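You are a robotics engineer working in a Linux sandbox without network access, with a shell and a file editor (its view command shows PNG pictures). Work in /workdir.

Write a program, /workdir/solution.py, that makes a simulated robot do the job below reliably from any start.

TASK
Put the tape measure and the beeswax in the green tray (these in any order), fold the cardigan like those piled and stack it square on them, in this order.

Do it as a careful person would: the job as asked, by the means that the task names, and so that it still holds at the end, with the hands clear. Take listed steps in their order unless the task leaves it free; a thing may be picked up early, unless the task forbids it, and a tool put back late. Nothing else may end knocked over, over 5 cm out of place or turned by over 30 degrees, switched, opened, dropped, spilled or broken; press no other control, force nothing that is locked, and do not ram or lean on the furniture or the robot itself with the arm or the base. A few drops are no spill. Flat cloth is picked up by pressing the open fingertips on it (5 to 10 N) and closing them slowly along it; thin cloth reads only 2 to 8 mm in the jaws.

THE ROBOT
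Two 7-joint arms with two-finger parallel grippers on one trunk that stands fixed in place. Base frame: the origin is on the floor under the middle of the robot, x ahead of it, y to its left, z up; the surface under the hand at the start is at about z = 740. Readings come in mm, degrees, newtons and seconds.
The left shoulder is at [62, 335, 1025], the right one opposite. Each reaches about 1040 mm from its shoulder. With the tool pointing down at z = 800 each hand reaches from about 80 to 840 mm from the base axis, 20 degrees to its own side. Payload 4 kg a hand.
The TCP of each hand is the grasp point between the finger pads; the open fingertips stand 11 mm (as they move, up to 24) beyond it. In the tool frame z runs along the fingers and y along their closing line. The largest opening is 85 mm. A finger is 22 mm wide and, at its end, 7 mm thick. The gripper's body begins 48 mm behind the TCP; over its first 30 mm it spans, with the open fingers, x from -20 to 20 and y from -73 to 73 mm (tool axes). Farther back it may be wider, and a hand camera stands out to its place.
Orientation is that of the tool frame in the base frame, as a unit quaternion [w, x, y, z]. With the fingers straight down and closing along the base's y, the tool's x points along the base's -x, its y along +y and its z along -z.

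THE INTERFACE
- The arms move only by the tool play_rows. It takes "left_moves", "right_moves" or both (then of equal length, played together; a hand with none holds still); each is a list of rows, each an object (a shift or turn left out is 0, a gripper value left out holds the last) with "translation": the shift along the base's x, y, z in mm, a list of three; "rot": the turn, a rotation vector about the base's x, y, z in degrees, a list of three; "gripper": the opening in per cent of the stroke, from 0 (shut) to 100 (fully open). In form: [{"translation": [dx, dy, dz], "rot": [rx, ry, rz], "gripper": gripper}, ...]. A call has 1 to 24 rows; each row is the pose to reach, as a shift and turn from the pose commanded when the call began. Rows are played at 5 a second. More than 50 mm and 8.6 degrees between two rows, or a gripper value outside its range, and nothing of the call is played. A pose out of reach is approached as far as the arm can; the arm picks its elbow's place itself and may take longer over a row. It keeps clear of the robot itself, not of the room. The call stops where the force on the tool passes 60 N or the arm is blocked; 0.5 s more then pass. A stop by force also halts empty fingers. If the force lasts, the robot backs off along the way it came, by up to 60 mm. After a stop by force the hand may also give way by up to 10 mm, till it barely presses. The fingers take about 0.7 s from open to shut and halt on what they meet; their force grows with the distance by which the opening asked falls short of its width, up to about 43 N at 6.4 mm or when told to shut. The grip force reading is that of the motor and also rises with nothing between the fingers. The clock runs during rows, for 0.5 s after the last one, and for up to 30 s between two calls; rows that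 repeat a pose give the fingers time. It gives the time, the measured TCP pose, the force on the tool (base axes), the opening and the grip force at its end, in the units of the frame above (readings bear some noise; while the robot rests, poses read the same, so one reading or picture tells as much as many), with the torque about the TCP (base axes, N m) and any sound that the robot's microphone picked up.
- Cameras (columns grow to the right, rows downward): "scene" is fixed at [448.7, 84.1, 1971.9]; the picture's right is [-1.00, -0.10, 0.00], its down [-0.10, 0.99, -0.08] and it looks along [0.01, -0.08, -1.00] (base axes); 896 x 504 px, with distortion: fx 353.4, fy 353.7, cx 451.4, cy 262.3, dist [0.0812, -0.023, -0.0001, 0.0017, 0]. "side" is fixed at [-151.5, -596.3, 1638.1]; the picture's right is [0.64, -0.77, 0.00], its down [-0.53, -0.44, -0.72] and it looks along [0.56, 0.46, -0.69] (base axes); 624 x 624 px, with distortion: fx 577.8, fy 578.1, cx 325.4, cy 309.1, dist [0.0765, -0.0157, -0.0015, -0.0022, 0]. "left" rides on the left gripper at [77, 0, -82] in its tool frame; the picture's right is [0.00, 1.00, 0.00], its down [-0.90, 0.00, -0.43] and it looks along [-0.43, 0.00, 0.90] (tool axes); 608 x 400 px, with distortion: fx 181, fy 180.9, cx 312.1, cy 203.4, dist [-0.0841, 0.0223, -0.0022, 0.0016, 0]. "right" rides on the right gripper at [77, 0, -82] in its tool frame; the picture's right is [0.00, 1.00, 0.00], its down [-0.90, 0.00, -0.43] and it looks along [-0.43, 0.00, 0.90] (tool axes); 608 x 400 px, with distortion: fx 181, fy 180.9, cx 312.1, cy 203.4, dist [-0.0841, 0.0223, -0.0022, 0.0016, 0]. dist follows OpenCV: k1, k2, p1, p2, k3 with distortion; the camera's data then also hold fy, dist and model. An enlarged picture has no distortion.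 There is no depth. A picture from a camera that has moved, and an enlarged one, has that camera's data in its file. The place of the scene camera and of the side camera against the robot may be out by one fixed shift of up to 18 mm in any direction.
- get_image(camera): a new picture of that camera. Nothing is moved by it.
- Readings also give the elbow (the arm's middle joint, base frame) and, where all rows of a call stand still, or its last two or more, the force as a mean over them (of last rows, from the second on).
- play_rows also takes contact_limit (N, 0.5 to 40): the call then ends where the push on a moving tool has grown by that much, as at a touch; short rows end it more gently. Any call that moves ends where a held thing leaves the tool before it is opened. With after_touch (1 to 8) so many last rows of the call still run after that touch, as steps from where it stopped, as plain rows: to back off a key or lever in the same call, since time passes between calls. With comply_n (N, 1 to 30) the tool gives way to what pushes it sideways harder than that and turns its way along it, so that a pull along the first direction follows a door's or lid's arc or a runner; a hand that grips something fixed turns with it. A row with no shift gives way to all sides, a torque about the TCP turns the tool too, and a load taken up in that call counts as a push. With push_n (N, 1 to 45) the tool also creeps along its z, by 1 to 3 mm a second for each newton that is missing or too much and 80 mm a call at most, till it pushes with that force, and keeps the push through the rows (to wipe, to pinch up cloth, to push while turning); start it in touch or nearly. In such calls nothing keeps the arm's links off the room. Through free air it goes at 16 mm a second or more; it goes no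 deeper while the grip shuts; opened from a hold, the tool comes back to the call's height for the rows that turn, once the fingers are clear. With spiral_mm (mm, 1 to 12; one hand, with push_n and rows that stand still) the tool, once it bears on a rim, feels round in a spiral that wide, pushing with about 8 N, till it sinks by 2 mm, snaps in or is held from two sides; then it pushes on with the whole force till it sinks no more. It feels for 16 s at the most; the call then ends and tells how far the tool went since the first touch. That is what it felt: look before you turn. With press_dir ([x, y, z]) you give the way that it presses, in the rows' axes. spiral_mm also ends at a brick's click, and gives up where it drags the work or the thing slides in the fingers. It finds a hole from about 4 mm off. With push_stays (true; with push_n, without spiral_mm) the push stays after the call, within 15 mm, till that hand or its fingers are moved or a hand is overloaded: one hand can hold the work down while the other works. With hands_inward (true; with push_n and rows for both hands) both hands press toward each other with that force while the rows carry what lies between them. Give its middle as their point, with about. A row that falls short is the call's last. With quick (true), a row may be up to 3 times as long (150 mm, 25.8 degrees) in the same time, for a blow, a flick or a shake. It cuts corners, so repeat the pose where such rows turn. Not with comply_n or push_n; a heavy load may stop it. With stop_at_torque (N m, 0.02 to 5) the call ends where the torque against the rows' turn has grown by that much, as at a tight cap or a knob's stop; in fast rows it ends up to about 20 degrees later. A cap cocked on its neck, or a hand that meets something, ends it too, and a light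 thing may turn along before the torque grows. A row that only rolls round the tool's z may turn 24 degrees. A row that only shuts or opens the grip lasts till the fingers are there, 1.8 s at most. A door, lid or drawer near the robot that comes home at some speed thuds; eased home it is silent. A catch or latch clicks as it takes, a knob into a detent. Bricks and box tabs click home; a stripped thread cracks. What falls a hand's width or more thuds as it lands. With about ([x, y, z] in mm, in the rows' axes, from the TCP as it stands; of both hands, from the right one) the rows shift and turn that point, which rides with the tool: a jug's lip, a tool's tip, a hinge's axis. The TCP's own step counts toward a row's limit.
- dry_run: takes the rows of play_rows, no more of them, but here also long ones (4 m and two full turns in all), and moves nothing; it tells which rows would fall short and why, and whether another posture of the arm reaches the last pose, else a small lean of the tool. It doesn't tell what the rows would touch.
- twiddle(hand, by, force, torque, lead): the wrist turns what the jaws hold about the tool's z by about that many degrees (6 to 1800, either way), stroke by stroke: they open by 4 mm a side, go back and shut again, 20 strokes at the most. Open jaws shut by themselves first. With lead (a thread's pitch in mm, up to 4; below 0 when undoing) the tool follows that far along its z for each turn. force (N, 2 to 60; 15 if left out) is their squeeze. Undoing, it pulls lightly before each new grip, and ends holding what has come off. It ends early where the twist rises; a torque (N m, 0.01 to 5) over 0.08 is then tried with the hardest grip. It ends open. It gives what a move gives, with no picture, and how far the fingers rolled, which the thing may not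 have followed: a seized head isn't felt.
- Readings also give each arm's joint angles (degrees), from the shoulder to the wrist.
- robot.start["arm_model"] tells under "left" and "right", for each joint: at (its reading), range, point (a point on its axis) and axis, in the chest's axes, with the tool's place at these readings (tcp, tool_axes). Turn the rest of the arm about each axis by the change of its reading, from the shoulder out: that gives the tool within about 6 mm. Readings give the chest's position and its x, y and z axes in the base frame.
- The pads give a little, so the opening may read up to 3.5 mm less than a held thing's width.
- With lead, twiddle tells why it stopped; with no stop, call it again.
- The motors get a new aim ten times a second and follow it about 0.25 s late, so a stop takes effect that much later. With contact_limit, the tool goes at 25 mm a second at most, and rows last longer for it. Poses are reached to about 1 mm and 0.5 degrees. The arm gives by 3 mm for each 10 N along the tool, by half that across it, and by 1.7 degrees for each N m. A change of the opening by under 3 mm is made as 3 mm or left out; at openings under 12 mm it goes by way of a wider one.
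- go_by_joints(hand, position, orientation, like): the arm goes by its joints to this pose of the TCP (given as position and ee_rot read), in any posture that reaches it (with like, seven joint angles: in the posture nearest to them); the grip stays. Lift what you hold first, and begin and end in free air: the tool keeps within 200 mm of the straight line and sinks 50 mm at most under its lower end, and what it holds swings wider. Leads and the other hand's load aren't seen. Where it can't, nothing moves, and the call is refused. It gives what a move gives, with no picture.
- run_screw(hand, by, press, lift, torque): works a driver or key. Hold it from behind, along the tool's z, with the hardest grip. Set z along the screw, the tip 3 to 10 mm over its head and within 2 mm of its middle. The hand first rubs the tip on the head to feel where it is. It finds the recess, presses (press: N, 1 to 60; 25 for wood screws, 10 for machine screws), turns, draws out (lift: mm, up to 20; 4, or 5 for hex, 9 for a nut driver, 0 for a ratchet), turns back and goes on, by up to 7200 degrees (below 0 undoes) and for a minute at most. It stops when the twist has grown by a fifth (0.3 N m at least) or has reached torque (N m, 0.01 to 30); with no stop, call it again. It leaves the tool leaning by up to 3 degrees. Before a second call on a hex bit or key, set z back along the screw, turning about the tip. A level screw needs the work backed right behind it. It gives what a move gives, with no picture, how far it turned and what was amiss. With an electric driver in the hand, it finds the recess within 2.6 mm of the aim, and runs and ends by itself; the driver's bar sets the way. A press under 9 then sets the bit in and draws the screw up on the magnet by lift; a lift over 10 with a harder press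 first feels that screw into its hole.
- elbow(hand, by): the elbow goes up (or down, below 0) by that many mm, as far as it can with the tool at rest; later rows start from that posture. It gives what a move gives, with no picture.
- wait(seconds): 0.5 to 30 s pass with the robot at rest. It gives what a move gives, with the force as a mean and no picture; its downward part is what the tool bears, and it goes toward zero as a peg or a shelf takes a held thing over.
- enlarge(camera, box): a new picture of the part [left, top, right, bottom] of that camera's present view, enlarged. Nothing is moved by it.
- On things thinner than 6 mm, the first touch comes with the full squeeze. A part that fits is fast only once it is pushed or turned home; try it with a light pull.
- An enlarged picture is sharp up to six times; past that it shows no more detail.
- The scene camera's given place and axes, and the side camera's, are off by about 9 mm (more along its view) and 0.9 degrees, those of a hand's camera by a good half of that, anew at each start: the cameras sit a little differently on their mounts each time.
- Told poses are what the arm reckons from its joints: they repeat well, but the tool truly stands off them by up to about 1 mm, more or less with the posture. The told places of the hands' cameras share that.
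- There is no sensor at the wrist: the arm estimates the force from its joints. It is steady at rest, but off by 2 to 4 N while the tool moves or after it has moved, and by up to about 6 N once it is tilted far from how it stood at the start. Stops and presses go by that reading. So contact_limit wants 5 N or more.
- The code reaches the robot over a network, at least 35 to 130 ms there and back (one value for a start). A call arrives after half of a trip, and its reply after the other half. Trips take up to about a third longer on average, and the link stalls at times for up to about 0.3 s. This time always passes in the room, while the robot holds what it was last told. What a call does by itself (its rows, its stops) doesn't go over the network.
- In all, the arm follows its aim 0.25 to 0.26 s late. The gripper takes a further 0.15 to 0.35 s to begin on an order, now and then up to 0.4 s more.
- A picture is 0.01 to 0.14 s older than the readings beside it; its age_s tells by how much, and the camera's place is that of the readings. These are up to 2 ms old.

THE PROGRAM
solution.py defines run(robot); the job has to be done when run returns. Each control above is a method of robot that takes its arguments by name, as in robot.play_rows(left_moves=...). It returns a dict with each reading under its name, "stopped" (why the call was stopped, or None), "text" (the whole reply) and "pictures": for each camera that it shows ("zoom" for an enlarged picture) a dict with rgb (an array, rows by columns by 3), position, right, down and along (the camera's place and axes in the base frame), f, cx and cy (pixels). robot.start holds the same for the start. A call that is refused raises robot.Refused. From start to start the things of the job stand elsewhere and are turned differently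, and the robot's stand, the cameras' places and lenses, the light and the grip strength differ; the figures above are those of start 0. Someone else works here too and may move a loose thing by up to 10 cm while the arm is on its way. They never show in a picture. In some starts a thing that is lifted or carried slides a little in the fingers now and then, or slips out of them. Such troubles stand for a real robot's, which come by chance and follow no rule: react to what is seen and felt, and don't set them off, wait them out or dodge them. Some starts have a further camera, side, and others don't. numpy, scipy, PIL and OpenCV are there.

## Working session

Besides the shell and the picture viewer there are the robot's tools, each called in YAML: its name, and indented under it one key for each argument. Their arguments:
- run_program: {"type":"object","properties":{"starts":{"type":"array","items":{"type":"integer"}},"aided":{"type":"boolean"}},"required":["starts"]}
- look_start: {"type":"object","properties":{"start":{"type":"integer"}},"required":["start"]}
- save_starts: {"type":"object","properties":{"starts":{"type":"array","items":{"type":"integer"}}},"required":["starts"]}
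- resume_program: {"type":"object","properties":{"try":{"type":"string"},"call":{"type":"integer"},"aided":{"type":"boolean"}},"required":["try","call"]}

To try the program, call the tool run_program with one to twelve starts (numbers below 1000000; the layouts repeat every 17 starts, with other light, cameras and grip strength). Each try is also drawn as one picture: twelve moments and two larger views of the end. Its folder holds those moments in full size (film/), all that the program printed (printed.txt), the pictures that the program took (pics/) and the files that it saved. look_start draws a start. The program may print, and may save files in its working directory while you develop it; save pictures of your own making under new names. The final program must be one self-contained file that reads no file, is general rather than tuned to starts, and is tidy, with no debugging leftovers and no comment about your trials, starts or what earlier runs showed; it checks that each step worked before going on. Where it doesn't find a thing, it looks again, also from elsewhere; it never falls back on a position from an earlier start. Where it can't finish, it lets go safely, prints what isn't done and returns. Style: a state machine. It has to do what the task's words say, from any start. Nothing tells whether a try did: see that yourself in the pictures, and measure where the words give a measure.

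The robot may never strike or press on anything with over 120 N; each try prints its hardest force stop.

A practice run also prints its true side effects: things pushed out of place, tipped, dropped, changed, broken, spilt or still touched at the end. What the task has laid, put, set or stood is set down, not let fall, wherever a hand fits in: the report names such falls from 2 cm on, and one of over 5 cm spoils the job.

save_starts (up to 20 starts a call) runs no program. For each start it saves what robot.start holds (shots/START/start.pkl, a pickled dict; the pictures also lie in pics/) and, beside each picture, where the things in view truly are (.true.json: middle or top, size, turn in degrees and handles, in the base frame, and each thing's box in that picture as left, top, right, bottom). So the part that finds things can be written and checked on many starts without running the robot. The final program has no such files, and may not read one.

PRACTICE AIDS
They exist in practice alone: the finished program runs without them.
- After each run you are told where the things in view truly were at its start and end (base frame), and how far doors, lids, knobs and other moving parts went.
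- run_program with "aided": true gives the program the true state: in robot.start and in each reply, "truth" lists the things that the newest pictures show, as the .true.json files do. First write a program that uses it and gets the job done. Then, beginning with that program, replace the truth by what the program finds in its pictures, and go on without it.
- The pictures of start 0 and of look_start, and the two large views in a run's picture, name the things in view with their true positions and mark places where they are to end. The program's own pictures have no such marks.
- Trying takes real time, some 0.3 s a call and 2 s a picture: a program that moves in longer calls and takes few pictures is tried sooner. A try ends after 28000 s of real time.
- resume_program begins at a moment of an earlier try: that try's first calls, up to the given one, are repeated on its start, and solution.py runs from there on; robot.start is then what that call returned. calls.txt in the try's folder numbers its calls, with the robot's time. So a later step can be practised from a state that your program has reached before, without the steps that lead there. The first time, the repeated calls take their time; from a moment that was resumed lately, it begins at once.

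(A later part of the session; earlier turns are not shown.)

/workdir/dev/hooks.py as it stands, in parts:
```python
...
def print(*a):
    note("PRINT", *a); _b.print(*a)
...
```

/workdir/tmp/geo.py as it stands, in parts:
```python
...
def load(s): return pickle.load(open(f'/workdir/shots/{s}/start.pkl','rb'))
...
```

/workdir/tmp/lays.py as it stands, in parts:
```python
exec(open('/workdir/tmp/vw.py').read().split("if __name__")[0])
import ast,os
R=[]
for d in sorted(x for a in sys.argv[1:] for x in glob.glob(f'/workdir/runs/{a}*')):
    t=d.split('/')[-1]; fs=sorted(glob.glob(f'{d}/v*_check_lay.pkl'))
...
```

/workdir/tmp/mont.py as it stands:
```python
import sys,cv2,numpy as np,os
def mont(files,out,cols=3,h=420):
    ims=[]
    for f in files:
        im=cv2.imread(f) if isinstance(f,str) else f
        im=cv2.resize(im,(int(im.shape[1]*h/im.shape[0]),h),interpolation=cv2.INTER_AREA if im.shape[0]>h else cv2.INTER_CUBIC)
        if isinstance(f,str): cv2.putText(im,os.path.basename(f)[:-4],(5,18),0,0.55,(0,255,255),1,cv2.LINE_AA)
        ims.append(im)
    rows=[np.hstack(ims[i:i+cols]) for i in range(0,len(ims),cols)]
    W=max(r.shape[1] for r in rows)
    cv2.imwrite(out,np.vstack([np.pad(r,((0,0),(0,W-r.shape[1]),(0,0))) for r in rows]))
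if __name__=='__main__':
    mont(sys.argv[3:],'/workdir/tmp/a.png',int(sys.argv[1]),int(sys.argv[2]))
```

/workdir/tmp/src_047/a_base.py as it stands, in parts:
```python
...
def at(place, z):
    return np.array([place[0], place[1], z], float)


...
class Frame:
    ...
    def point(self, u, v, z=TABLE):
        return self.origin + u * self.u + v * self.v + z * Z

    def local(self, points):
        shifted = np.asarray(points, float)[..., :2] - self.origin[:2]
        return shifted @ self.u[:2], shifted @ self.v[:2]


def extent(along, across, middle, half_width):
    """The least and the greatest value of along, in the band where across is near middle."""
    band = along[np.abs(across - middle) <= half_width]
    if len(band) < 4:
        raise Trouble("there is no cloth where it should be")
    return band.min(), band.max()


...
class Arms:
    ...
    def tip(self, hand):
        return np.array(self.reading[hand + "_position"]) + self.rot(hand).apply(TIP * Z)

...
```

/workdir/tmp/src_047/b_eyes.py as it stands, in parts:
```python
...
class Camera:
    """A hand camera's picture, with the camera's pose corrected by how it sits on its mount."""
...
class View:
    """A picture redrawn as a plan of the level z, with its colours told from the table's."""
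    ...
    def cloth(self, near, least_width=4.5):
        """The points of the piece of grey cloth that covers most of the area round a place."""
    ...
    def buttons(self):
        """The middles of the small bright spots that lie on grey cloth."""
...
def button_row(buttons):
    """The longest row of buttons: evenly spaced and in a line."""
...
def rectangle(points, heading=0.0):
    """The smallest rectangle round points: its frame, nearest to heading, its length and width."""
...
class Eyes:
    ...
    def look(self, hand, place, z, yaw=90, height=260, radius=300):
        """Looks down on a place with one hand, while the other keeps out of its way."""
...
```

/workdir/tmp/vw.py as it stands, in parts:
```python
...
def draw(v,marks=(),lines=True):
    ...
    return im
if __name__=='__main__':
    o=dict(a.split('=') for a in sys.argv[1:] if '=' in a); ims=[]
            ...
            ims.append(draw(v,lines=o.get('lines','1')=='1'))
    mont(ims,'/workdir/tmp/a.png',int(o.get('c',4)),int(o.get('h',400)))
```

run_program:
  starts: [102,103,104,105,106,107,108,109,110,111,112,118]

```text
start 102: the program ran to its end; ended at 282 s after 187 calls; force stops 0; side effects: none; picture: runs/047_start102/film.png
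truly, at the start (base frame, mm): tape measure middle [284.0, -422.0, 751.0], turned 179.0 degrees; green tray top [611.0, -452.0, 745.0], turned 8.0 degrees; beeswax middle [345.0, -347.0, 750.0], turned 96.0 degrees; grey cardigan middle [474.0, -90.0, 742.0], its own corners (two of the hem, then the upper outer ends) [[357.0, 258.0, 746.0], [389.0, -447.0, 746.0], [623.0, -248.0, 741.0], [608.0, 80.0, 741.0]], the middle of its top edge [657.0, -82.0, 742.0], 100% lying open; green tray middle [611.0, -452.0, 752.0], turned 8.0 degrees; folded cardigan middle [640.0, 234.0, 778.0], turned -89.0 degrees; folded cardigan middle [646.0, 242.0, 753.0], turned -91.0 degrees
truly, at the end (base frame, mm): tape measure middle [605.0, -413.0, 756.0], turned -173.0 degrees; green tray top [611.0, -452.0, 745.0], turned 8.0 degrees; beeswax middle [617.0, -486.0, 755.0], turned 105.0 degrees; grey cardigan middle [633.0, 234.0, 808.0], its own corners (two of the hem, then the upper outer ends) [[663.0, 261.0, 805.0], [685.0, 232.0, 798.0], [692.0, 217.0, 800.0], [688.0, 250.0, 808.0]], the middle of its top edge [708.0, 237.0, 800.0], 21% lying open; folded cardigan middle [640.0, 234.0, 778.0], turned -89.0 degrees; folded cardigan middle [646.0, 242.0, 753.0], turned -91.0 degrees; green tray middle [611.0, -452.0, 752.0], turned 8.0 degrees; orange shorts middle [575.0, -644.0, 782.0], its own corners (two of the hem, then the upper outer ends) [[527.0, -617.0, 741.0], [562.0, -701.0, 741.0], [613.0, -669.0, 744.0], [612.0, -619.0, 741.0]], the middle of its top edge [649.0, -625.0, 742.0], 19% lying open; small neck band middle [800.0, 198.0, 742.0], its own corners [[765.0, 118.0, 741.0], [831.0, 118.0, 741.0], [834.0, 119.0, 742.0], [768.0, 118.0, 743.0]], 56%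 lying open

start 103: the program ran to its end; ended at 290 s after 189 calls; force stops 0; side effects: none; picture: runs/047_start103/film.png
truly, at the start (base frame, mm): tape measure middle [382.0, -326.0, 751.0], turned 42.0 degrees; green tray top [655.0, -370.0, 745.0], turned 2.0 degrees; beeswax middle [390.0, -212.0, 750.0], turned 82.0 degrees; grey cardigan middle [524.0, 9.0, 742.0], its own corners (two of the hem, then the upper outer ends) [[392.0, 352.0, 746.0], [455.0, -351.0, 746.0], [680.0, -142.0, 741.0], [650.0, 186.0, 741.0]], the middle of its top edge [706.0, 26.0, 742.0], 100% lying open
truly, at the end (base frame, mm): tape measure middle [653.0, -333.0, 756.0], turned 45.0 degrees; green tray top [655.0, -370.0, 745.0], turned 2.0 degrees; beeswax middle [657.0, -406.0, 755.0], turned 84.0 degrees; grey cardigan middle [677.0, 331.0, 809.0], its own corners (two of the hem, then the upper outer ends) [[705.0, 359.0, 814.0], [717.0, 327.0, 818.0], [742.0, 314.0, 807.0], [731.0, 355.0, 810.0]], the middle of its top edge [749.0, 330.0, 806.0], 20% lying open; folded cardigan middle [690.0, 333.0, 778.0], turned -89.0 degrees; orange shorts middle [625.0, -545.0, 782.0], its own corners (two of the hem, then the upper outer ends) [[577.0, -517.0, 741.0], [611.0, -601.0, 741.0], [663.0, -569.0, 744.0], [662.0, -520.0, 741.0]], the middle of its top edge [699.0, -525.0, 742.0], 19% lying open; folded cardigan middle [696.0, 341.0, 753.0], turned -91.0 degrees; green tray middle [655.0, -370.0, 752.0], turned 2.0 degrees; small neck band middle [850.0, 297.0, 742.0], its own corners [[815.0, 218.0, 741.0], [881.0, 217.0, 741.0], [884.0, 218.0, 742.0], [818.0, 218.0, 743.0]], 56% lying open
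put_away: the arm was stopped: stopped in row 1 (right hand): the held thing left the tool; the commanded pose is now the measured one

start 104: the program ran to its end; ended at 271 s after 177 calls; force stops 0; side effects: none; picture: runs/047_start104/film.png
truly, at the start (base frame, mm): tape measure middle [485.0, -254.0, 751.0], turned -30.0 degrees; green tray top [758.0, -299.0, 745.0], turned 3.0 degrees; beeswax middle [473.0, -162.0, 750.0], turned 96.0 degrees; grey cardigan middle [624.0, 60.0, 742.0], its own corners (two of the hem, then the upper outer ends) [[499.0, 405.0, 746.0], [547.0, -299.0, 746.0], [776.0, -95.0, 741.0], [754.0, 233.0, 741.0]], the middle of its top edge [807.0, 72.0, 742.0], 100% lying open; folded cardigan middle [790.0, 384.0, 778.0], turned -89.0 degrees
truly, at the end (base frame, mm): tape measure middle [755.0, -260.0, 756.0], turned -27.0 degrees; green tray top [758.0, -299.0, 745.0], turned 3.0 degrees; beeswax middle [760.0, -334.0, 755.0], turned 98.0 degrees; grey cardigan middle [778.0, 392.0, 808.0], its own corners (two of the hem, then the upper outer ends) [[789.0, 408.0, 804.0], [805.0, 388.0, 818.0], [836.0, 377.0, 808.0], [812.0, 438.0, 798.0]], the middle of its top edge [857.0, 384.0, 802.0], 21% lying open; folded cardigan middle [790.0, 384.0, 778.0], turned -89.0 degrees; folded cardigan middle [795.0, 392.0, 753.0], turned -91.0 degrees; green tray middle [758.0, -299.0, 752.0], turned 3.0 degrees; orange shorts middle [725.0, -494.0, 782.0], its own corners (two of the hem, then the upper outer ends) [[677.0, -467.0, 741.0], [712.0, -551.0, 741.0], [763.0, -519.0, 744.0], [762.0, -469.0, 741.0]], the middle of its top edge [799.0, -475.0, 742.0], 19% lying open; small neck band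 middle [950.0, 348.0, 742.0], its own corners [[915.0, 268.0, 741.0], [981.0, 268.0, 741.0], [984.0, 269.0, 742.0], [918.0, 268.0, 743.0]], 56% lying open

start 105: the program ran to its end; ended at 267 s after 174 calls; force stops 0; side effects: none; picture: runs/047_start105/film.png
truly, at the start (base frame, mm): tape measure middle [438.0, -428.0, 751.0], turned -63.0 degrees; green tray top [734.0, -451.0, 745.0], turned -16.0 degrees; beeswax middle [446.0, -312.0, 750.0], turned 94.0 degrees; grey cardigan middle [574.0, -90.0, 742.0], its own corners (two of the hem, then the upper outer ends) [[463.0, 260.0, 746.0], [483.0, -446.0, 746.0], [720.0, -250.0, 741.0], [711.0, 78.0, 741.0]], the middle of its top edge [757.0, -85.0, 742.0], 100% lying open; green tray middle [734.0, -451.0, 752.0], turned -16.0 degrees
truly, at the end (base frame, mm): tape measure middle [742.0, -415.0, 756.0], turned -109.0 degrees; green tray top [734.0, -451.0, 745.0], turned -16.0 degrees; beeswax middle [725.0, -485.0, 755.0], turned 78.0 degrees; grey cardigan middle [714.0, 229.0, 813.0], its own corners (two of the hem, then the upper outer ends) [[717.0, 290.0, 813.0], [744.0, 226.0, 802.0], [786.0, 209.0, 805.0], [697.0, 326.0, 821.0]], the middle of its top edge [768.0, 231.0, 802.0], 22% lying open; folded cardigan middle [740.0, 234.0, 778.0], turned -89.0 degrees; folded cardigan middle [746.0, 242.0, 753.0], turned -91.0 degrees; green tray middle [734.0, -451.0, 752.0], turned -16.0 degrees; orange shorts middle [675.0, -644.0, 782.0], its own corners (two of the hem, then the upper outer ends) [[627.0, -617.0, 741.0], [662.0, -701.0, 741.0], [713.0, -669.0, 744.0], [712.0, -619.0, 741.0]], the middle of its top edge [749.0, -625.0, 742.0], 19% lying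 open; small neck band middle [900.0, 198.0, 742.0], its own corners [[865.0, 118.0, 741.0], [931.0, 118.0, 741.0], [934.0, 119.0, 742.0], [868.0, 118.0, 743.0]], 56% lying open

start 106: the program ran to its end; ended at 232 s after 160 calls; force stops 0; side effects: none; picture: runs/047_start106/film.png
truly, at the start (base frame, mm): tape measure middle [373.0, -330.0, 751.0], turned 28.0 degrees; green tray top [674.0, -358.0, 745.0], turned 12.0 degrees; beeswax middle [370.0, -221.0, 750.0], turned 85.0 degrees; grey cardigan middle [524.0, 10.0, 742.0], its own corners (two of the hem, then the upper outer ends) [[428.0, 365.0, 746.0], [418.0, -341.0, 746.0], [663.0, -156.0, 741.0], [668.0, 173.0, 741.0]], the middle of its top edge [707.0, 8.0, 742.0], 100% lying open; folded cardigan middle [690.0, 334.0, 778.0], turned -89.0 degrees; folded cardigan middle [696.0, 342.0, 753.0], turned -91.0 degrees; green tray middle [674.0, -358.0, 752.0], turned 12.0 degrees; orange shorts middle [625.0, -544.0, 782.0], its own corners (two of the hem, then the upper outer ends) [[577.0, -517.0, 741.0], [612.0, -601.0, 741.0], [663.0, -569.0, 744.0], [662.0, -519.0, 741.0]], the middle of its top edge [699.0, -525.0, 742.0], 19% lying open
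truly, at the end (base frame, mm): tape measure middle [663.0, -322.0, 756.0], turned 11.0 degrees; green tray top [674.0, -358.0, 745.0], turned 12.0 degrees; beeswax middle [681.0, -394.0, 755.0], turned 98.0 degrees; grey cardigan middle [681.0, 341.0, 810.0], its own corners (two of the hem, then the upper outer ends) [[709.0, 339.0, 819.0], [716.0, 324.0, 817.0], [736.0, 307.0, 807.0], [760.0, 368.0, 812.0]], the middle of its top edge [758.0, 329.0, 804.0], 20% lying open; folded cardigan middle [690.0, 334.0, 778.0], turned -89.0 degrees; folded cardigan middle [696.0, 342.0, 753.0], turned -91.0 degrees; orange shorts middle [625.0, -544.0, 782.0], its own corners (two of the hem, then the upper outer ends) [[577.0, -517.0, 741.0], [612.0, -601.0, 741.0], [663.0, -569.0, 744.0], [662.0, -519.0, 741.0]], the middle of its top edge [699.0, -525.0, 742.0], 19% lying open; green tray middle [674.0, -358.0, 752.0], turned 12.0 degrees; small neck band middle [850.0, 298.0, 742.0], its own corners [[815.0, 218.0, 741.0], [881.0, 218.0, 741.0], [884.0, 219.0, 742.0], [818.0, 218.0, 743.0]], 56% lying open

start 107: the program ran to its end; ended at 233 s after 163 calls; force stops 0; side effects: none; picture: runs/047_start107/film.png
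truly, at the start (base frame, mm): tape measure middle [419.0, -336.0, 751.0], turned 21.0 degrees; green tray top [728.0, -329.0, 745.0], turned 1.0 degrees; beeswax middle [409.0, -220.0, 750.0], turned 109.0 degrees; grey cardigan middle [574.0, 9.0, 742.0], its own corners (two of the hem, then the upper outer ends) [[439.0, 351.0, 746.0], [507.0, -352.0, 746.0], [731.0, -141.0, 741.0], [699.0, 186.0, 741.0]], the middle of its top edge [756.0, 27.0, 742.0], 100% lying open; folded cardigan middle [740.0, 328.0, 778.0], turned -86.0 degrees; folded cardigan middle [743.0, 338.0, 753.0], turned -88.0 degrees
truly, at the end (base frame, mm): tape measure middle [726.0, -291.0, 756.0], turned 22.0 degrees; green tray top [728.0, -329.0, 745.0], turned 1.0 degrees; beeswax middle [729.0, -362.0, 755.0], turned 110.0 degrees; grey cardigan middle [730.0, 329.0, 809.0], its own corners (two of the hem, then the upper outer ends) [[755.0, 334.0, 801.0], [767.0, 302.0, 808.0], [797.0, 313.0, 811.0], [778.0, 358.0, 798.0]], the middle of its top edge [799.0, 324.0, 802.0], 21% lying open; folded cardigan middle [740.0, 328.0, 778.0], turned -86.0 degrees; folded cardigan middle [743.0, 338.0, 753.0], turned -88.0 degrees; green tray middle [728.0, -329.0, 752.0], turned 1.0 degrees; orange shorts middle [675.0, -545.0, 782.0], its own corners (two of the hem, then the upper outer ends) [[627.0, -517.0, 741.0], [661.0, -601.0, 741.0], [713.0, -569.0, 744.0], [712.0, -520.0, 741.0]], the middle of its top edge [749.0, -525.0, 742.0], 19% lying open; small neck band middle [900.0, 297.0, 742.0], its own corners [[865.0, 218.0, 741.0], [931.0, 217.0, 741.0], [934.0, 218.0, 742.0], [868.0, 218.0, 743.0]], 56% lying open

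start 108: the program ran to its end; ended at 277 s after 176 calls; force stops 0; side effects: none; picture: runs/047_start108/film.png
truly, at the start (base frame, mm): tape measure middle [460.0, -409.0, 751.0], turned 83.0 degrees; green tray top [765.0, -447.0, 745.0], turned -1.0 degrees; beeswax middle [479.0, -309.0, 750.0], turned 96.0 degrees; grey cardigan middle [624.0, -90.0, 742.0], its own corners (two of the hem, then the upper outer ends) [[493.0, 253.0, 746.0], [554.0, -451.0, 746.0], [779.0, -242.0, 741.0], [751.0, 86.0, 741.0]], the middle of its top edge [807.0, -74.0, 742.0], 100% lying open; folded cardigan middle [790.0, 234.0, 778.0], turned -89.0 degrees; folded cardigan middle [796.0, 242.0, 753.0], turned -91.0 degrees
truly, at the end (base frame, mm): tape measure middle [764.0, -411.0, 756.0], turned 81.0 degrees; green tray top [766.0, -447.0, 745.0], turned -1.0 degrees; beeswax middle [764.0, -482.0, 755.0], turned 95.0 degrees; grey cardigan middle [778.0, 245.0, 809.0], its own corners (two of the hem, then the upper outer ends) [[792.0, 273.0, 802.0], [815.0, 233.0, 817.0], [856.0, 218.0, 813.0], [819.0, 291.0, 798.0]], the middle of its top edge [847.0, 236.0, 800.0], 21% lying open; folded cardigan middle [790.0, 235.0, 778.0], turned -89.0 degrees; folded cardigan middle [796.0, 242.0, 753.0], turned -91.0 degrees; green tray middle [766.0, -447.0, 752.0], turned -1.0 degrees; orange shorts middle [725.0, -644.0, 782.0], its own corners (two of the hem, then the upper outer ends) [[677.0, -617.0, 741.0], [712.0, -701.0, 741.0], [763.0, -669.0, 744.0], [762.0, -619.0, 741.0]], the middle of its top edge [799.0, -625.0, 742.0], 19% lying open; small neck band middle [950.0, 198.0, 742.0], its own corners [[915.0, 118.0, 741.0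], [981.0, 118.0, 741.0], [984.0, 119.0, 742.0], [918.0, 118.0, 743.0]], 56% lying open

start 109: the program ran to its end; ended at 244 s after 167 calls; force stops 0; side effects: none; picture: runs/047_start109/film.png
truly, at the start (base frame, mm): tape measure middle [331.0, -291.0, 751.0], turned -13.0 degrees; green tray top [672.0, -317.0, 745.0], turned -4.0 degrees; beeswax middle [395.0, -208.0, 750.0], turned 93.0 degrees; grey cardigan middle [524.0, 11.0, 742.0], its own corners (two of the hem, then the upper outer ends) [[451.0, 371.0, 746.0], [395.0, -333.0, 746.0], [652.0, -164.0, 741.0], [678.0, 163.0, 741.0]], the middle of its top edge [707.0, -4.0, 742.0], 100% lying open; folded cardigan middle [690.0, 334.0, 779.0], turned -89.0 degrees; green tray middle [672.0, -317.0, 752.0], turned -4.0 degrees; folded cardigan middle [695.0, 341.0, 753.0], turned -91.0 degrees; orange shorts middle [625.0, -544.0, 782.0], its own corners (two of the hem, then the upper outer ends) [[577.0, -517.0, 741.0], [612.0, -601.0, 741.0], [663.0, -569.0, 744.0], [662.0, -519.0, 741.0]], the middle of its top edge [699.0, -525.0, 742.0], 19% lying open
truly, at the end (base frame, mm): tape measure middle [671.0, -282.0, 756.0], turned -16.0 degrees; green tray top [672.0, -317.0, 745.0], turned -4.0 degrees; beeswax middle [668.0, -352.0, 755.0], turned 89.0 degrees; grey cardigan middle [679.0, 332.0, 807.0], its own corners (two of the hem, then the upper outer ends) [[686.0, 349.0, 797.0], [714.0, 305.0, 806.0], [740.0, 300.0, 804.0], [720.0, 379.0, 800.0]], the middle of its top edge [761.0, 325.0, 810.0], 23% lying open; folded cardigan middle [690.0, 333.0, 778.0], turned -88.0 degrees; folded cardigan middle [695.0, 341.0, 753.0], turned -91.0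 degrees; green tray middle [672.0, -317.0, 752.0], turned -4.0 degrees; orange shorts middle [625.0, -544.0, 782.0], its own corners (two of the hem, then the upper outer ends) [[577.0, -517.0, 741.0], [612.0, -601.0, 741.0], [663.0, -569.0, 744.0], [662.0, -519.0, 741.0]], the middle of its top edge [699.0, -525.0, 742.0], 19% lying open; small neck band middle [850.0, 298.0, 742.0], its own corners [[815.0, 218.0, 741.0], [881.0, 218.0, 741.0], [884.0, 219.0, 742.0], [818.0, 218.0, 743.0]], 56% lying open

start 110: the program ran to its end; ended at 268 s after 181 calls; force stops 0; side effects: none; picture: runs/047_start110/film.png
truly, at the start (base frame, mm): tape measure middle [439.0, -356.0, 751.0], turned 49.0 degrees; green tray top [715.0, -420.0, 745.0], turned 7.0 degrees; beeswax middle [425.0, -278.0, 750.0], turned 72.0 degrees; grey cardigan middle [574.0, -40.0, 742.0], its own corners (two of the hem, then the upper outer ends) [[440.0, 302.0, 746.0], [507.0, -401.0, 746.0], [730.0, -191.0, 741.0], [699.0, 136.0, 741.0]], the middle of its top edge [756.0, -23.0, 742.0], 100% lying open; folded cardigan middle [740.0, 284.0, 778.0], turned -89.0 degrees; folded cardigan middle [746.0, 292.0, 753.0], turned -91.0 degrees; green tray middle [715.0, -420.0, 752.0], turned 7.0 degrees
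truly, at the end (base frame, mm): tape measure middle [710.0, -385.0, 756.0], turned 55.0 degrees; green tray top [715.0, -420.0, 745.0], turned 7.0 degrees; beeswax middle [719.0, -455.0, 755.0], turned 78.0 degrees; grey cardigan middle [727.0, 287.0, 807.0], its own corners (two of the hem, then the upper outer ends) [[766.0, 293.0, 806.0], [758.0, 286.0, 801.0], [784.0, 270.0, 803.0], [783.0, 315.0, 803.0]], the middle of its top edge [807.0, 282.0, 801.0], 22% lying open; folded cardigan middle [740.0, 284.0, 778.0], turned -89.0 degrees; orange shorts middle [675.0, -594.0, 782.0], its own corners (two of the hem, then the upper outer ends) [[627.0, -567.0, 741.0], [662.0, -651.0, 741.0], [713.0, -619.0, 744.0], [712.0, -569.0, 741.0]], the middle of its top edge [749.0, -575.0, 742.0], 19% lying open; folded cardigan middle [746.0, 292.0, 753.0], turned -91.0 degrees; green tray middle [715.0, -420.0, 752.0], turned 7.0 degrees; small neck band middle [900.0, 248.0, 742.0], its own corners [[865.0, 168.0, 741.0], [931.0, 168.0, 741.0], [934.0, 169.0, 742.0], [868.0, 168.0, 743.0]], 56% lying open

start 111: the program ran to its end; ended at 253 s after 164 calls; force stops 0; side effects: none; picture: runs/047_start111/film.png
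truly, at the start (base frame, mm): tape measure middle [318.0, -262.0, 751.0], turned -141.0 degrees; green tray top [617.0, -298.0, 745.0], turned -15.0 degrees; beeswax middle [348.0, -162.0, 750.0], turned 73.0 degrees; grey cardigan middle [474.0, 60.0, 742.0], its own corners (two of the hem, then the upper outer ends) [[372.0, 413.0, 746.0], [373.0, -293.0, 746.0], [616.0, -104.0, 741.0], [615.0, 225.0, 741.0]], the middle of its top edge [657.0, 60.0, 742.0], 100% lying open; folded cardigan middle [645.0, 391.0, 778.0], turned -87.0 degrees; folded cardigan middle [649.0, 400.0, 753.0], turned -90.0 degrees; green tray middle [617.0, -298.0, 752.0], turned -15.0 degrees; small neck band middle [800.0, 348.0, 742.0], its own corners [[765.0, 268.0, 741.0], [831.0, 268.0, 741.0], [834.0, 269.0, 742.0], [768.0, 268.0, 743.0]], 56% lying open
truly, at the end (base frame, mm): tape measure middle [624.0, -264.0, 756.0], turned -156.0 degrees; green tray top [617.0, -298.0, 745.0], turned -15.0 degrees; beeswax middle [607.0, -332.0, 755.0], turned 57.0 degrees; grey cardigan middle [633.0, 394.0, 808.0], its own corners (two of the hem, then the upper outer ends) [[661.0, 407.0, 814.0], [672.0, 372.0, 807.0], [691.0, 359.0, 801.0], [685.0, 414.0, 803.0]], the middle of its top edge [713.0, 396.0, 806.0], 21% lying open; folded cardigan middle [645.0, 391.0, 778.0], turned -87.0 degrees; folded cardigan middle [649.0, 400.0, 753.0], turned -90.0 degrees; green tray middle [617.0, -298.0, 752.0], turned -15.0 degrees; orange shorts middle [575.0, -494.0, 782.0], its own corners (two of the hem, then the upper outer ends) [[527.0, -467.0, 741.0], [562.0, -551.0, 741.0], [613.0, -519.0, 744.0], [612.0, -469.0, 741.0]], the middle of its top edge [649.0, -475.0, 742.0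], 19% lying open; small neck band middle [800.0, 348.0, 742.0], its own corners [[765.0, 268.0, 741.0], [831.0, 268.0, 741.0], [834.0, 269.0, 742.0], [768.0, 268.0, 743.0]], 56% lying open

start 112: the program ran to its end; ended at 259 s after 177 calls; force stops 0; side effects: none; picture: runs/047_start112/film.png
truly, at the start (base frame, mm): tape measure middle [316.0, -454.0, 751.0], turned -130.0 degrees; green tray top [632.0, -516.0, 745.0], turned 9.0 degrees; beeswax middle [313.0, -378.0, 750.0], turned 88.0 degrees; grey cardigan middle [474.0, -140.0, 742.0], its own corners (two of the hem, then the upper outer ends) [[389.0, 217.0, 746.0], [357.0, -488.0, 746.0], [608.0, -310.0, 741.0], [623.0, 18.0, 741.0]], the middle of its top edge [657.0, -148.0, 742.0], 100% lying open; folded cardigan middle [640.0, 184.0, 778.0], turned -89.0 degrees; folded cardigan middle [646.0, 192.0, 753.0], turned -91.0 degrees; small neck band middle [800.0, 148.0, 742.0], its own corners [[765.0, 68.0, 741.0], [831.0, 68.0, 741.0], [834.0, 69.0, 742.0], [768.0, 68.0, 743.0]], 56% lying open
truly, at the end (base frame, mm): tape measure middle [625.0, -481.0, 756.0], turned -137.0 degrees; green tray top [632.0, -516.0, 745.0], turned 9.0 degrees; beeswax middle [637.0, -552.0, 755.0], turned 96.0 degrees; grey cardigan middle [628.0, 180.0, 808.0], its own corners (two of the hem, then the upper outer ends) [[639.0, 218.0, 803.0], [665.0, 175.0, 813.0], [694.0, 161.0, 806.0], [673.0, 204.0, 808.0]], the middle of its top edge [702.0, 178.0, 797.0], 21% lying open; folded cardigan middle [640.0, 184.0, 778.0], turned -89.0 degrees; folded cardigan middle [646.0, 192.0, 753.0], turned -91.0 degrees; orange shorts middle [575.0, -694.0, 782.0], its own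 corners (two of the hem, then the upper outer ends) [[527.0, -667.0, 741.0], [562.0, -751.0, 741.0], [613.0, -719.0, 744.0], [612.0, -669.0, 741.0]], the middle of its top edge [649.0, -675.0, 742.0], 19% lying open; green tray middle [632.0, -516.0, 752.0], turned 9.0 degrees; small neck band middle [800.0, 148.0, 742.0], its own corners [[765.0, 68.0, 741.0], [831.0, 68.0, 741.0], [834.0, 69.0, 742.0], [768.0, 68.0, 743.0]], 56% lying open

start 118: the program ran to its end; ended at 384 s after 235 calls; force stops 0; side effects: none; picture: runs/047_start118/film.png
truly, at the start (base frame, mm): tape measure middle [406.0, -394.0, 751.0], turned -60.0 degrees; green tray top [738.0, -408.0, 745.0], turned -1.0 degrees; beeswax middle [444.0, -271.0, 750.0], turned 108.0 degrees; grey cardigan middle [588.0, -39.0, 743.0], its own corners (two of the hem, then the upper outer ends) [[711.0, -375.0, 750.0], [653.0, 320.0, 745.0], [431.0, 110.0, 741.0], [464.0, -217.0, 741.0]], the middle of its top edge [406.0, -58.0, 742.0], 100% lying open; folded cardigan middle [740.0, 283.0, 778.0], turned -89.0 degrees; folded cardigan middle [746.0, 291.0, 753.0], turned -91.0 degrees
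truly, at the end (base frame, mm): tape measure middle [739.0, -370.0, 756.0], turned -67.0 degrees; green tray top [738.0, -408.0, 745.0], turned -1.0 degrees; beeswax middle [737.0, -444.0, 755.0], turned 107.0 degrees; grey cardigan middle [728.0, 284.0, 809.0], its own corners (two of the hem, then the upper outer ends) [[705.0, 307.0, 825.0], [761.0, 274.0, 819.0], [788.0, 270.0, 813.0], [776.0, 317.0, 805.0]], the middle of its top edge [799.0, 285.0, 802.0], 21% lying open; folded cardigan middle [740.0, 283.0, 778.0], turned -89.0 degrees; folded cardigan middle [746.0, 291.0, 753.0], turned -91.0 degrees; green tray middle [738.0, -408.0, 752.0], turned -1.0 degrees; orange shorts middle [675.0, -595.0, 782.0], its own corners (two of the hem, then the upper outer ends) [[627.0, -567.0, 741.0], [661.0, -651.0, 741.0], [713.0, -619.0, 744.0], [712.0, -570.0, 741.0]], the middle of its top edge [749.0, -575.0, 742.0], 19% lying open; small neck band middle [900.0, 247.0, 742.0], its own corners [[865.0, 168.0, 741.0], [931.0, 167.0, 741.0], [934.0, 168.0, 742.0], [868.0, 168.0, 743.0]], 56% lying open
put_away: the arm was stopped: stopped in row 1 (right hand): the held thing left the tool; the commanded pose is now the measured one
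put_away: the tape measure is not in the fingers
```

```bash
cd /workdir; ls runs/047_start105 runs/047_start105/film; ls runs/047_start105/pics | grep png | tr '\n' ' '; tail -42 runs/047_start105/calls.txt | cut -c1-150
```

```text
runs/047_start105:
calls.txt
film
film.png
pics
printed.txt
solution.py

runs/047_start105/film:
00_0s.png
01_21s.png
02_38s.png
03_56s.png
04_74s.png
05_93s.png
06_118s.png
07_142s.png
08_168s.png
09_201s.png
10_238s.png
11_267s.png
000_left.png 000_right.png 000_scene.png 000_side.png 006_right.png 008_right.png 011_right.png 013_right.png 016_right.png 018_left.png 021_left.png 023_left.png 026_left.png 027_left.png 029_left.png 031_right.png 034_right.png 036_right.png 044_right.png 051_right.png 053_right.png 055_right.png 057_right.png 060_right.png 062_right.png 069_right.png 077_right.png 079_right.png 081_right.png 083_right.png 086_left.png 103_right.png 105_left.png 107_left.png 116_left.png 121_left.png 127_left.png 136_left.png 138_right.png 146_right.png 151_right.png 155_right.png 163_right.png 166_right.png 172_left.png 173_right.png 178_left.png 180_left.png 182_left.png 185_left.png 189_left.png 190_right.png 198_left.png 200_right.png 203_right.png 205_right.png 207_right.png 133 208.3 s play_rows
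134 211.0 s play_rows
135 211.1 s get_image
136 212.2 s play_rows
137 212.3 s get_image
138 215.1 s play_rows
139 217.7 s play_rows
140 219.2 s play_rows
141 223.9 s play_rows
142 223.9 s get_image
143 224.0 s get_image
144 227.2 s play_rows
145 228.3 s play_rows
146 229.8 s play_rows
147 232.0 s play_rows
148 232.1 s get_image
149 233.3 s play_rows
150 233.4 s get_image
151 234.6 s play_rows
152 234.7 s get_image
153 238.0 s play_rows
154 238.0 s get_image
155 241.6 s play_rows
156 244.1 s play_rows
157 245.7 s play_rows
158 245.7 s get_image
159 245.8 s get_image
160 247.8 s play_rows
161 250.9 s play_rows
162 253.8 s play_rows
163 255.6 s play_rows
164 257.2 s play_rows
165 260.5 s play_rows
166 260.6 s get_image
167 263.3 s play_rows
168 263.4 s get_image
169 264.9 s play_rows
170 265.0 s get_image
171 265.9 s play_rows
172 266.0 s get_image
173 266.8 s play_rows
174 266.9 s get_image
```

View /workdir/runs/047_start105/film.png

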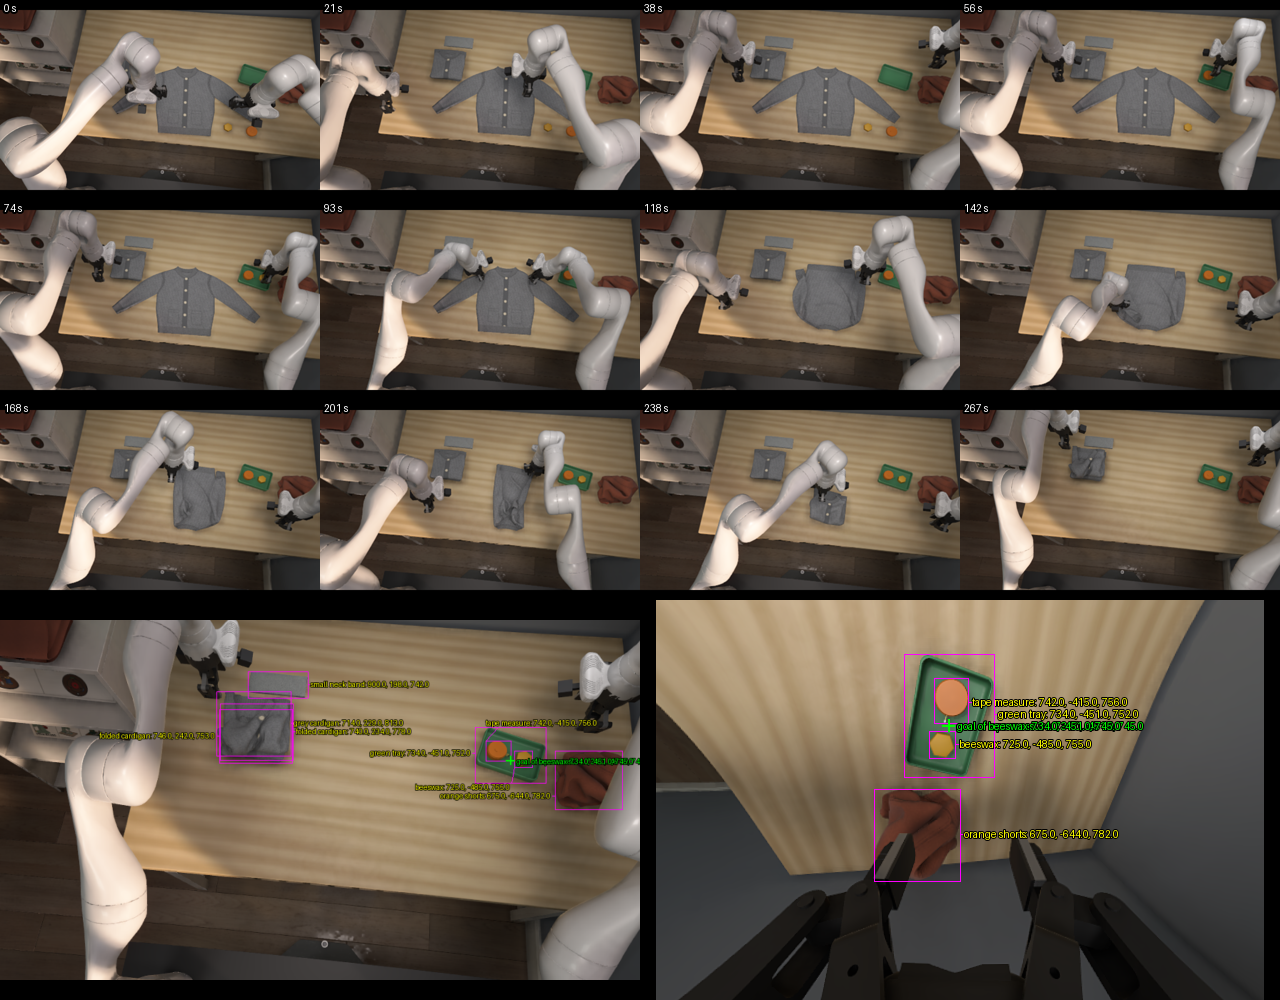

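```bash
cd /workdir; cat > tmp/fin.py <<'EOF'
"""fin.py RUN : for tries of the final build, the packet on the table, the bare pile and the end, from the saved pictures"""
exec(open('/workdir/tmp/vw.py').read().split("if __name__")[0])
import json,os
def pic(f):
    p=json.load(open(f[:-4]+'.json')); p['rgb']=cv2.imread(f)[:,:,::-1]; return p
def aim(p,z=744):
    """the place that look() was asked for: nearly under the camera"""
    return np.array(p['position'][:2])
def view(f,z,c,r,H,opening=30):
    v=View(Camera(pic(f),opening),z,c,r,0,2*r/H); v.name=f.split('/')[-3][4:]+' '+f.split('/')[-1][:3]; return v
if __name__=='__main__':
  ims=[];H=300
  for d in sorted(x for a in sys.argv[1:] for x in glob.glob(f'/workdir/runs/{a}*')):
    fs=sorted(glob.glob(d+'/pics/*_left.png')); P=[json.load(open(f[:-4]+'.json')) for f in fs]
    zs=np.array([p['position'][2] for p in P]); pos=np.array([p['position'][:2] for p in P])
    last=len(fs)-1; c=pos[last]
    pile=max(i for i in range(last) if np.linalg.norm(pos[i]-c)<70 and 1020<zs[i]<1070)
    tab=max(i for i in range(last) if i>pile and 1020<zs[i]<1060)
    vp=view(fs[pile],781,c+[0,20],200,200); 
    row=button_row(vp.buttons()); row=row.mean(0) if len(row) else c
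    f,l,w=rectangle(vp.cloth(row,40)); o=f.origin
    vt=view(fs[tab],750,pos[tab]+[0,20],130,H); ve=view(fs[last],803,o,130,H)
    im=draw(ve,lines=False); k=H/260
    box=np.array([f.point(a*l/2,b*w/2)[:2] for a,b in((1,1),(1,-1),(-1,-1),(-1,1))])
    cv2.polylines(im,[np.round((o[:2]+130-box)[:,::-1]*k).astype(np.int32)],True,(0,255,0),1)
    vm=view(fs[last],803,o,200,266); u,v=f.local(vm.cloth(o,12)); b=np.array(f.local(vm.buttons())).T.round().astype(int).tolist()
    near=[int(extent(u,v,s,6)[0]) for s in(60,0,-60)]; far=[int(min(extent(u,v,s,6)[1],130)) for s in(60,0,-60)]
    sides=[tuple(int(x) for x in extent(v,u,s,6)) for s in(-55,0,55)]
    print(d[-8:],'pile %.0fx%.0f'%(l,w),'near',near,'far',far,'sides',sides,'buttons',b,open(d+'/printed.txt').read()[:60].replace('\n','|'))
    last_film=sorted(glob.glob(d+'/film/*.png'))[-1]; S=cv2.imread(last_film); sc=json.load(open(d+'/pics/000_scene.json'))
    q=at(o,805)-sc['position']; z=q@sc['along']; s=S.shape[1]/(2*sc['cx']); s=S.shape[1]/cv2.imread(d+'/pics/000_scene.png').shape[1]
    x,y,r=(sc['cx']+sc['f']*(q@sc['right'])/z)*s,(sc['cy']+sc['f']*(q@sc['down'])/z)*s,sc['f']*170/z*s
    M=np.array([[H/2/r,0,H/2-x*H/2/r],[0,H/2/r,H/2-y*H/2/r]]); crop=cv2.warpAffine(S,M,(H,H),flags=cv2.INTER_CUBIC)
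    crop=np.clip(255*(crop/np.percentile(crop,95)*0.85)**0.85,0,255).astype(np.uint8)
    ims+=[draw(vt,lines=False),im,crop]
  mont(ims,'/workdir/tmp/a.png',6,H)
EOF
python3 tmp/fin.py 047
```

```text
start102 pile 178x172 near [-84, -85, -83] far [91, 90, 95] sides [(-89, 85), (-87, 85), (-89, 89)] buttons [[-46, 10], [28, 6]] 
start103 pile 168x162 near [-84, -84, -81] far [76, 78, 82] sides [(-93, 75), (-88, 79), (-85, 81)] buttons [[-51, 1], [19, 1]] put_away: the arm was stopped: stopped in row 1 (right hand)
start104 pile 174x170 near [-85, -84, -82] far [96, 88, 93] sides [(-79, 93), (-81, 93), (-81, 90)] buttons [[-47, 5], [27, -2]] 
start105 pile 172x168 near [-110, -88, -86] far [83, 79, 78] sides [(-93, 101), (-88, 85), (-86, 92)] buttons [[1, -20]] 
start106 pile 170x162 near [-78, -82, -88] far [85, 78, 79] sides [(-75, 91), (-78, 85), (-84, 81)] buttons [[-38, 20], [31, 3]] 
start107 pile 175x169 near [-82, -81, -80] far [90, 81, 87] sides [(-89, 89), (-84, 87), (-84, 89)] buttons [[-46, -1], [25, 0]] 
start108 pile 166x158 near [-81, -78, -76] far [84, 79, 78] sides [(-73, 96), (-76, 91), (-81, 85)] buttons [[-43, 5], [21, 2]] 
start109 pile 170x166 near [-82, -82, -82] far [87, 79, 82] sides [(-96, 99), (-94, 100), (-96, 81)] buttons [[-43, -6], [22, -12]] 
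start110 pile 174x168 near [-85, -90, -91] far [79, 78, 78] sides [(-85, 96), (-88, 91), (-93, 93)] buttons [[-42, 7], [27, 0]] 
start111 pile 174x169 near [-85, -90, -90] far [93, 82, 81] sides [(-83, 96), (-82, 88), (-85, 88)] buttons [[-50, 12], [22, 6]] 
start112 pile 172x166 near [-85, -87, -85] far [88, 84, 81] sides [(-85, 84), (-84, 84), (-84, 87)] buttons [[-48, 0], [25, -3]] 
start118 pile 176x172 near [-82, -82, -82] far [88, 85, 81] sides [(-94, 96), (-90, 90), (-85, 90)] buttons [[-32, -4], [38, -6]] put_away: the arm was stopped: stopped in row 1 (right hand)
```

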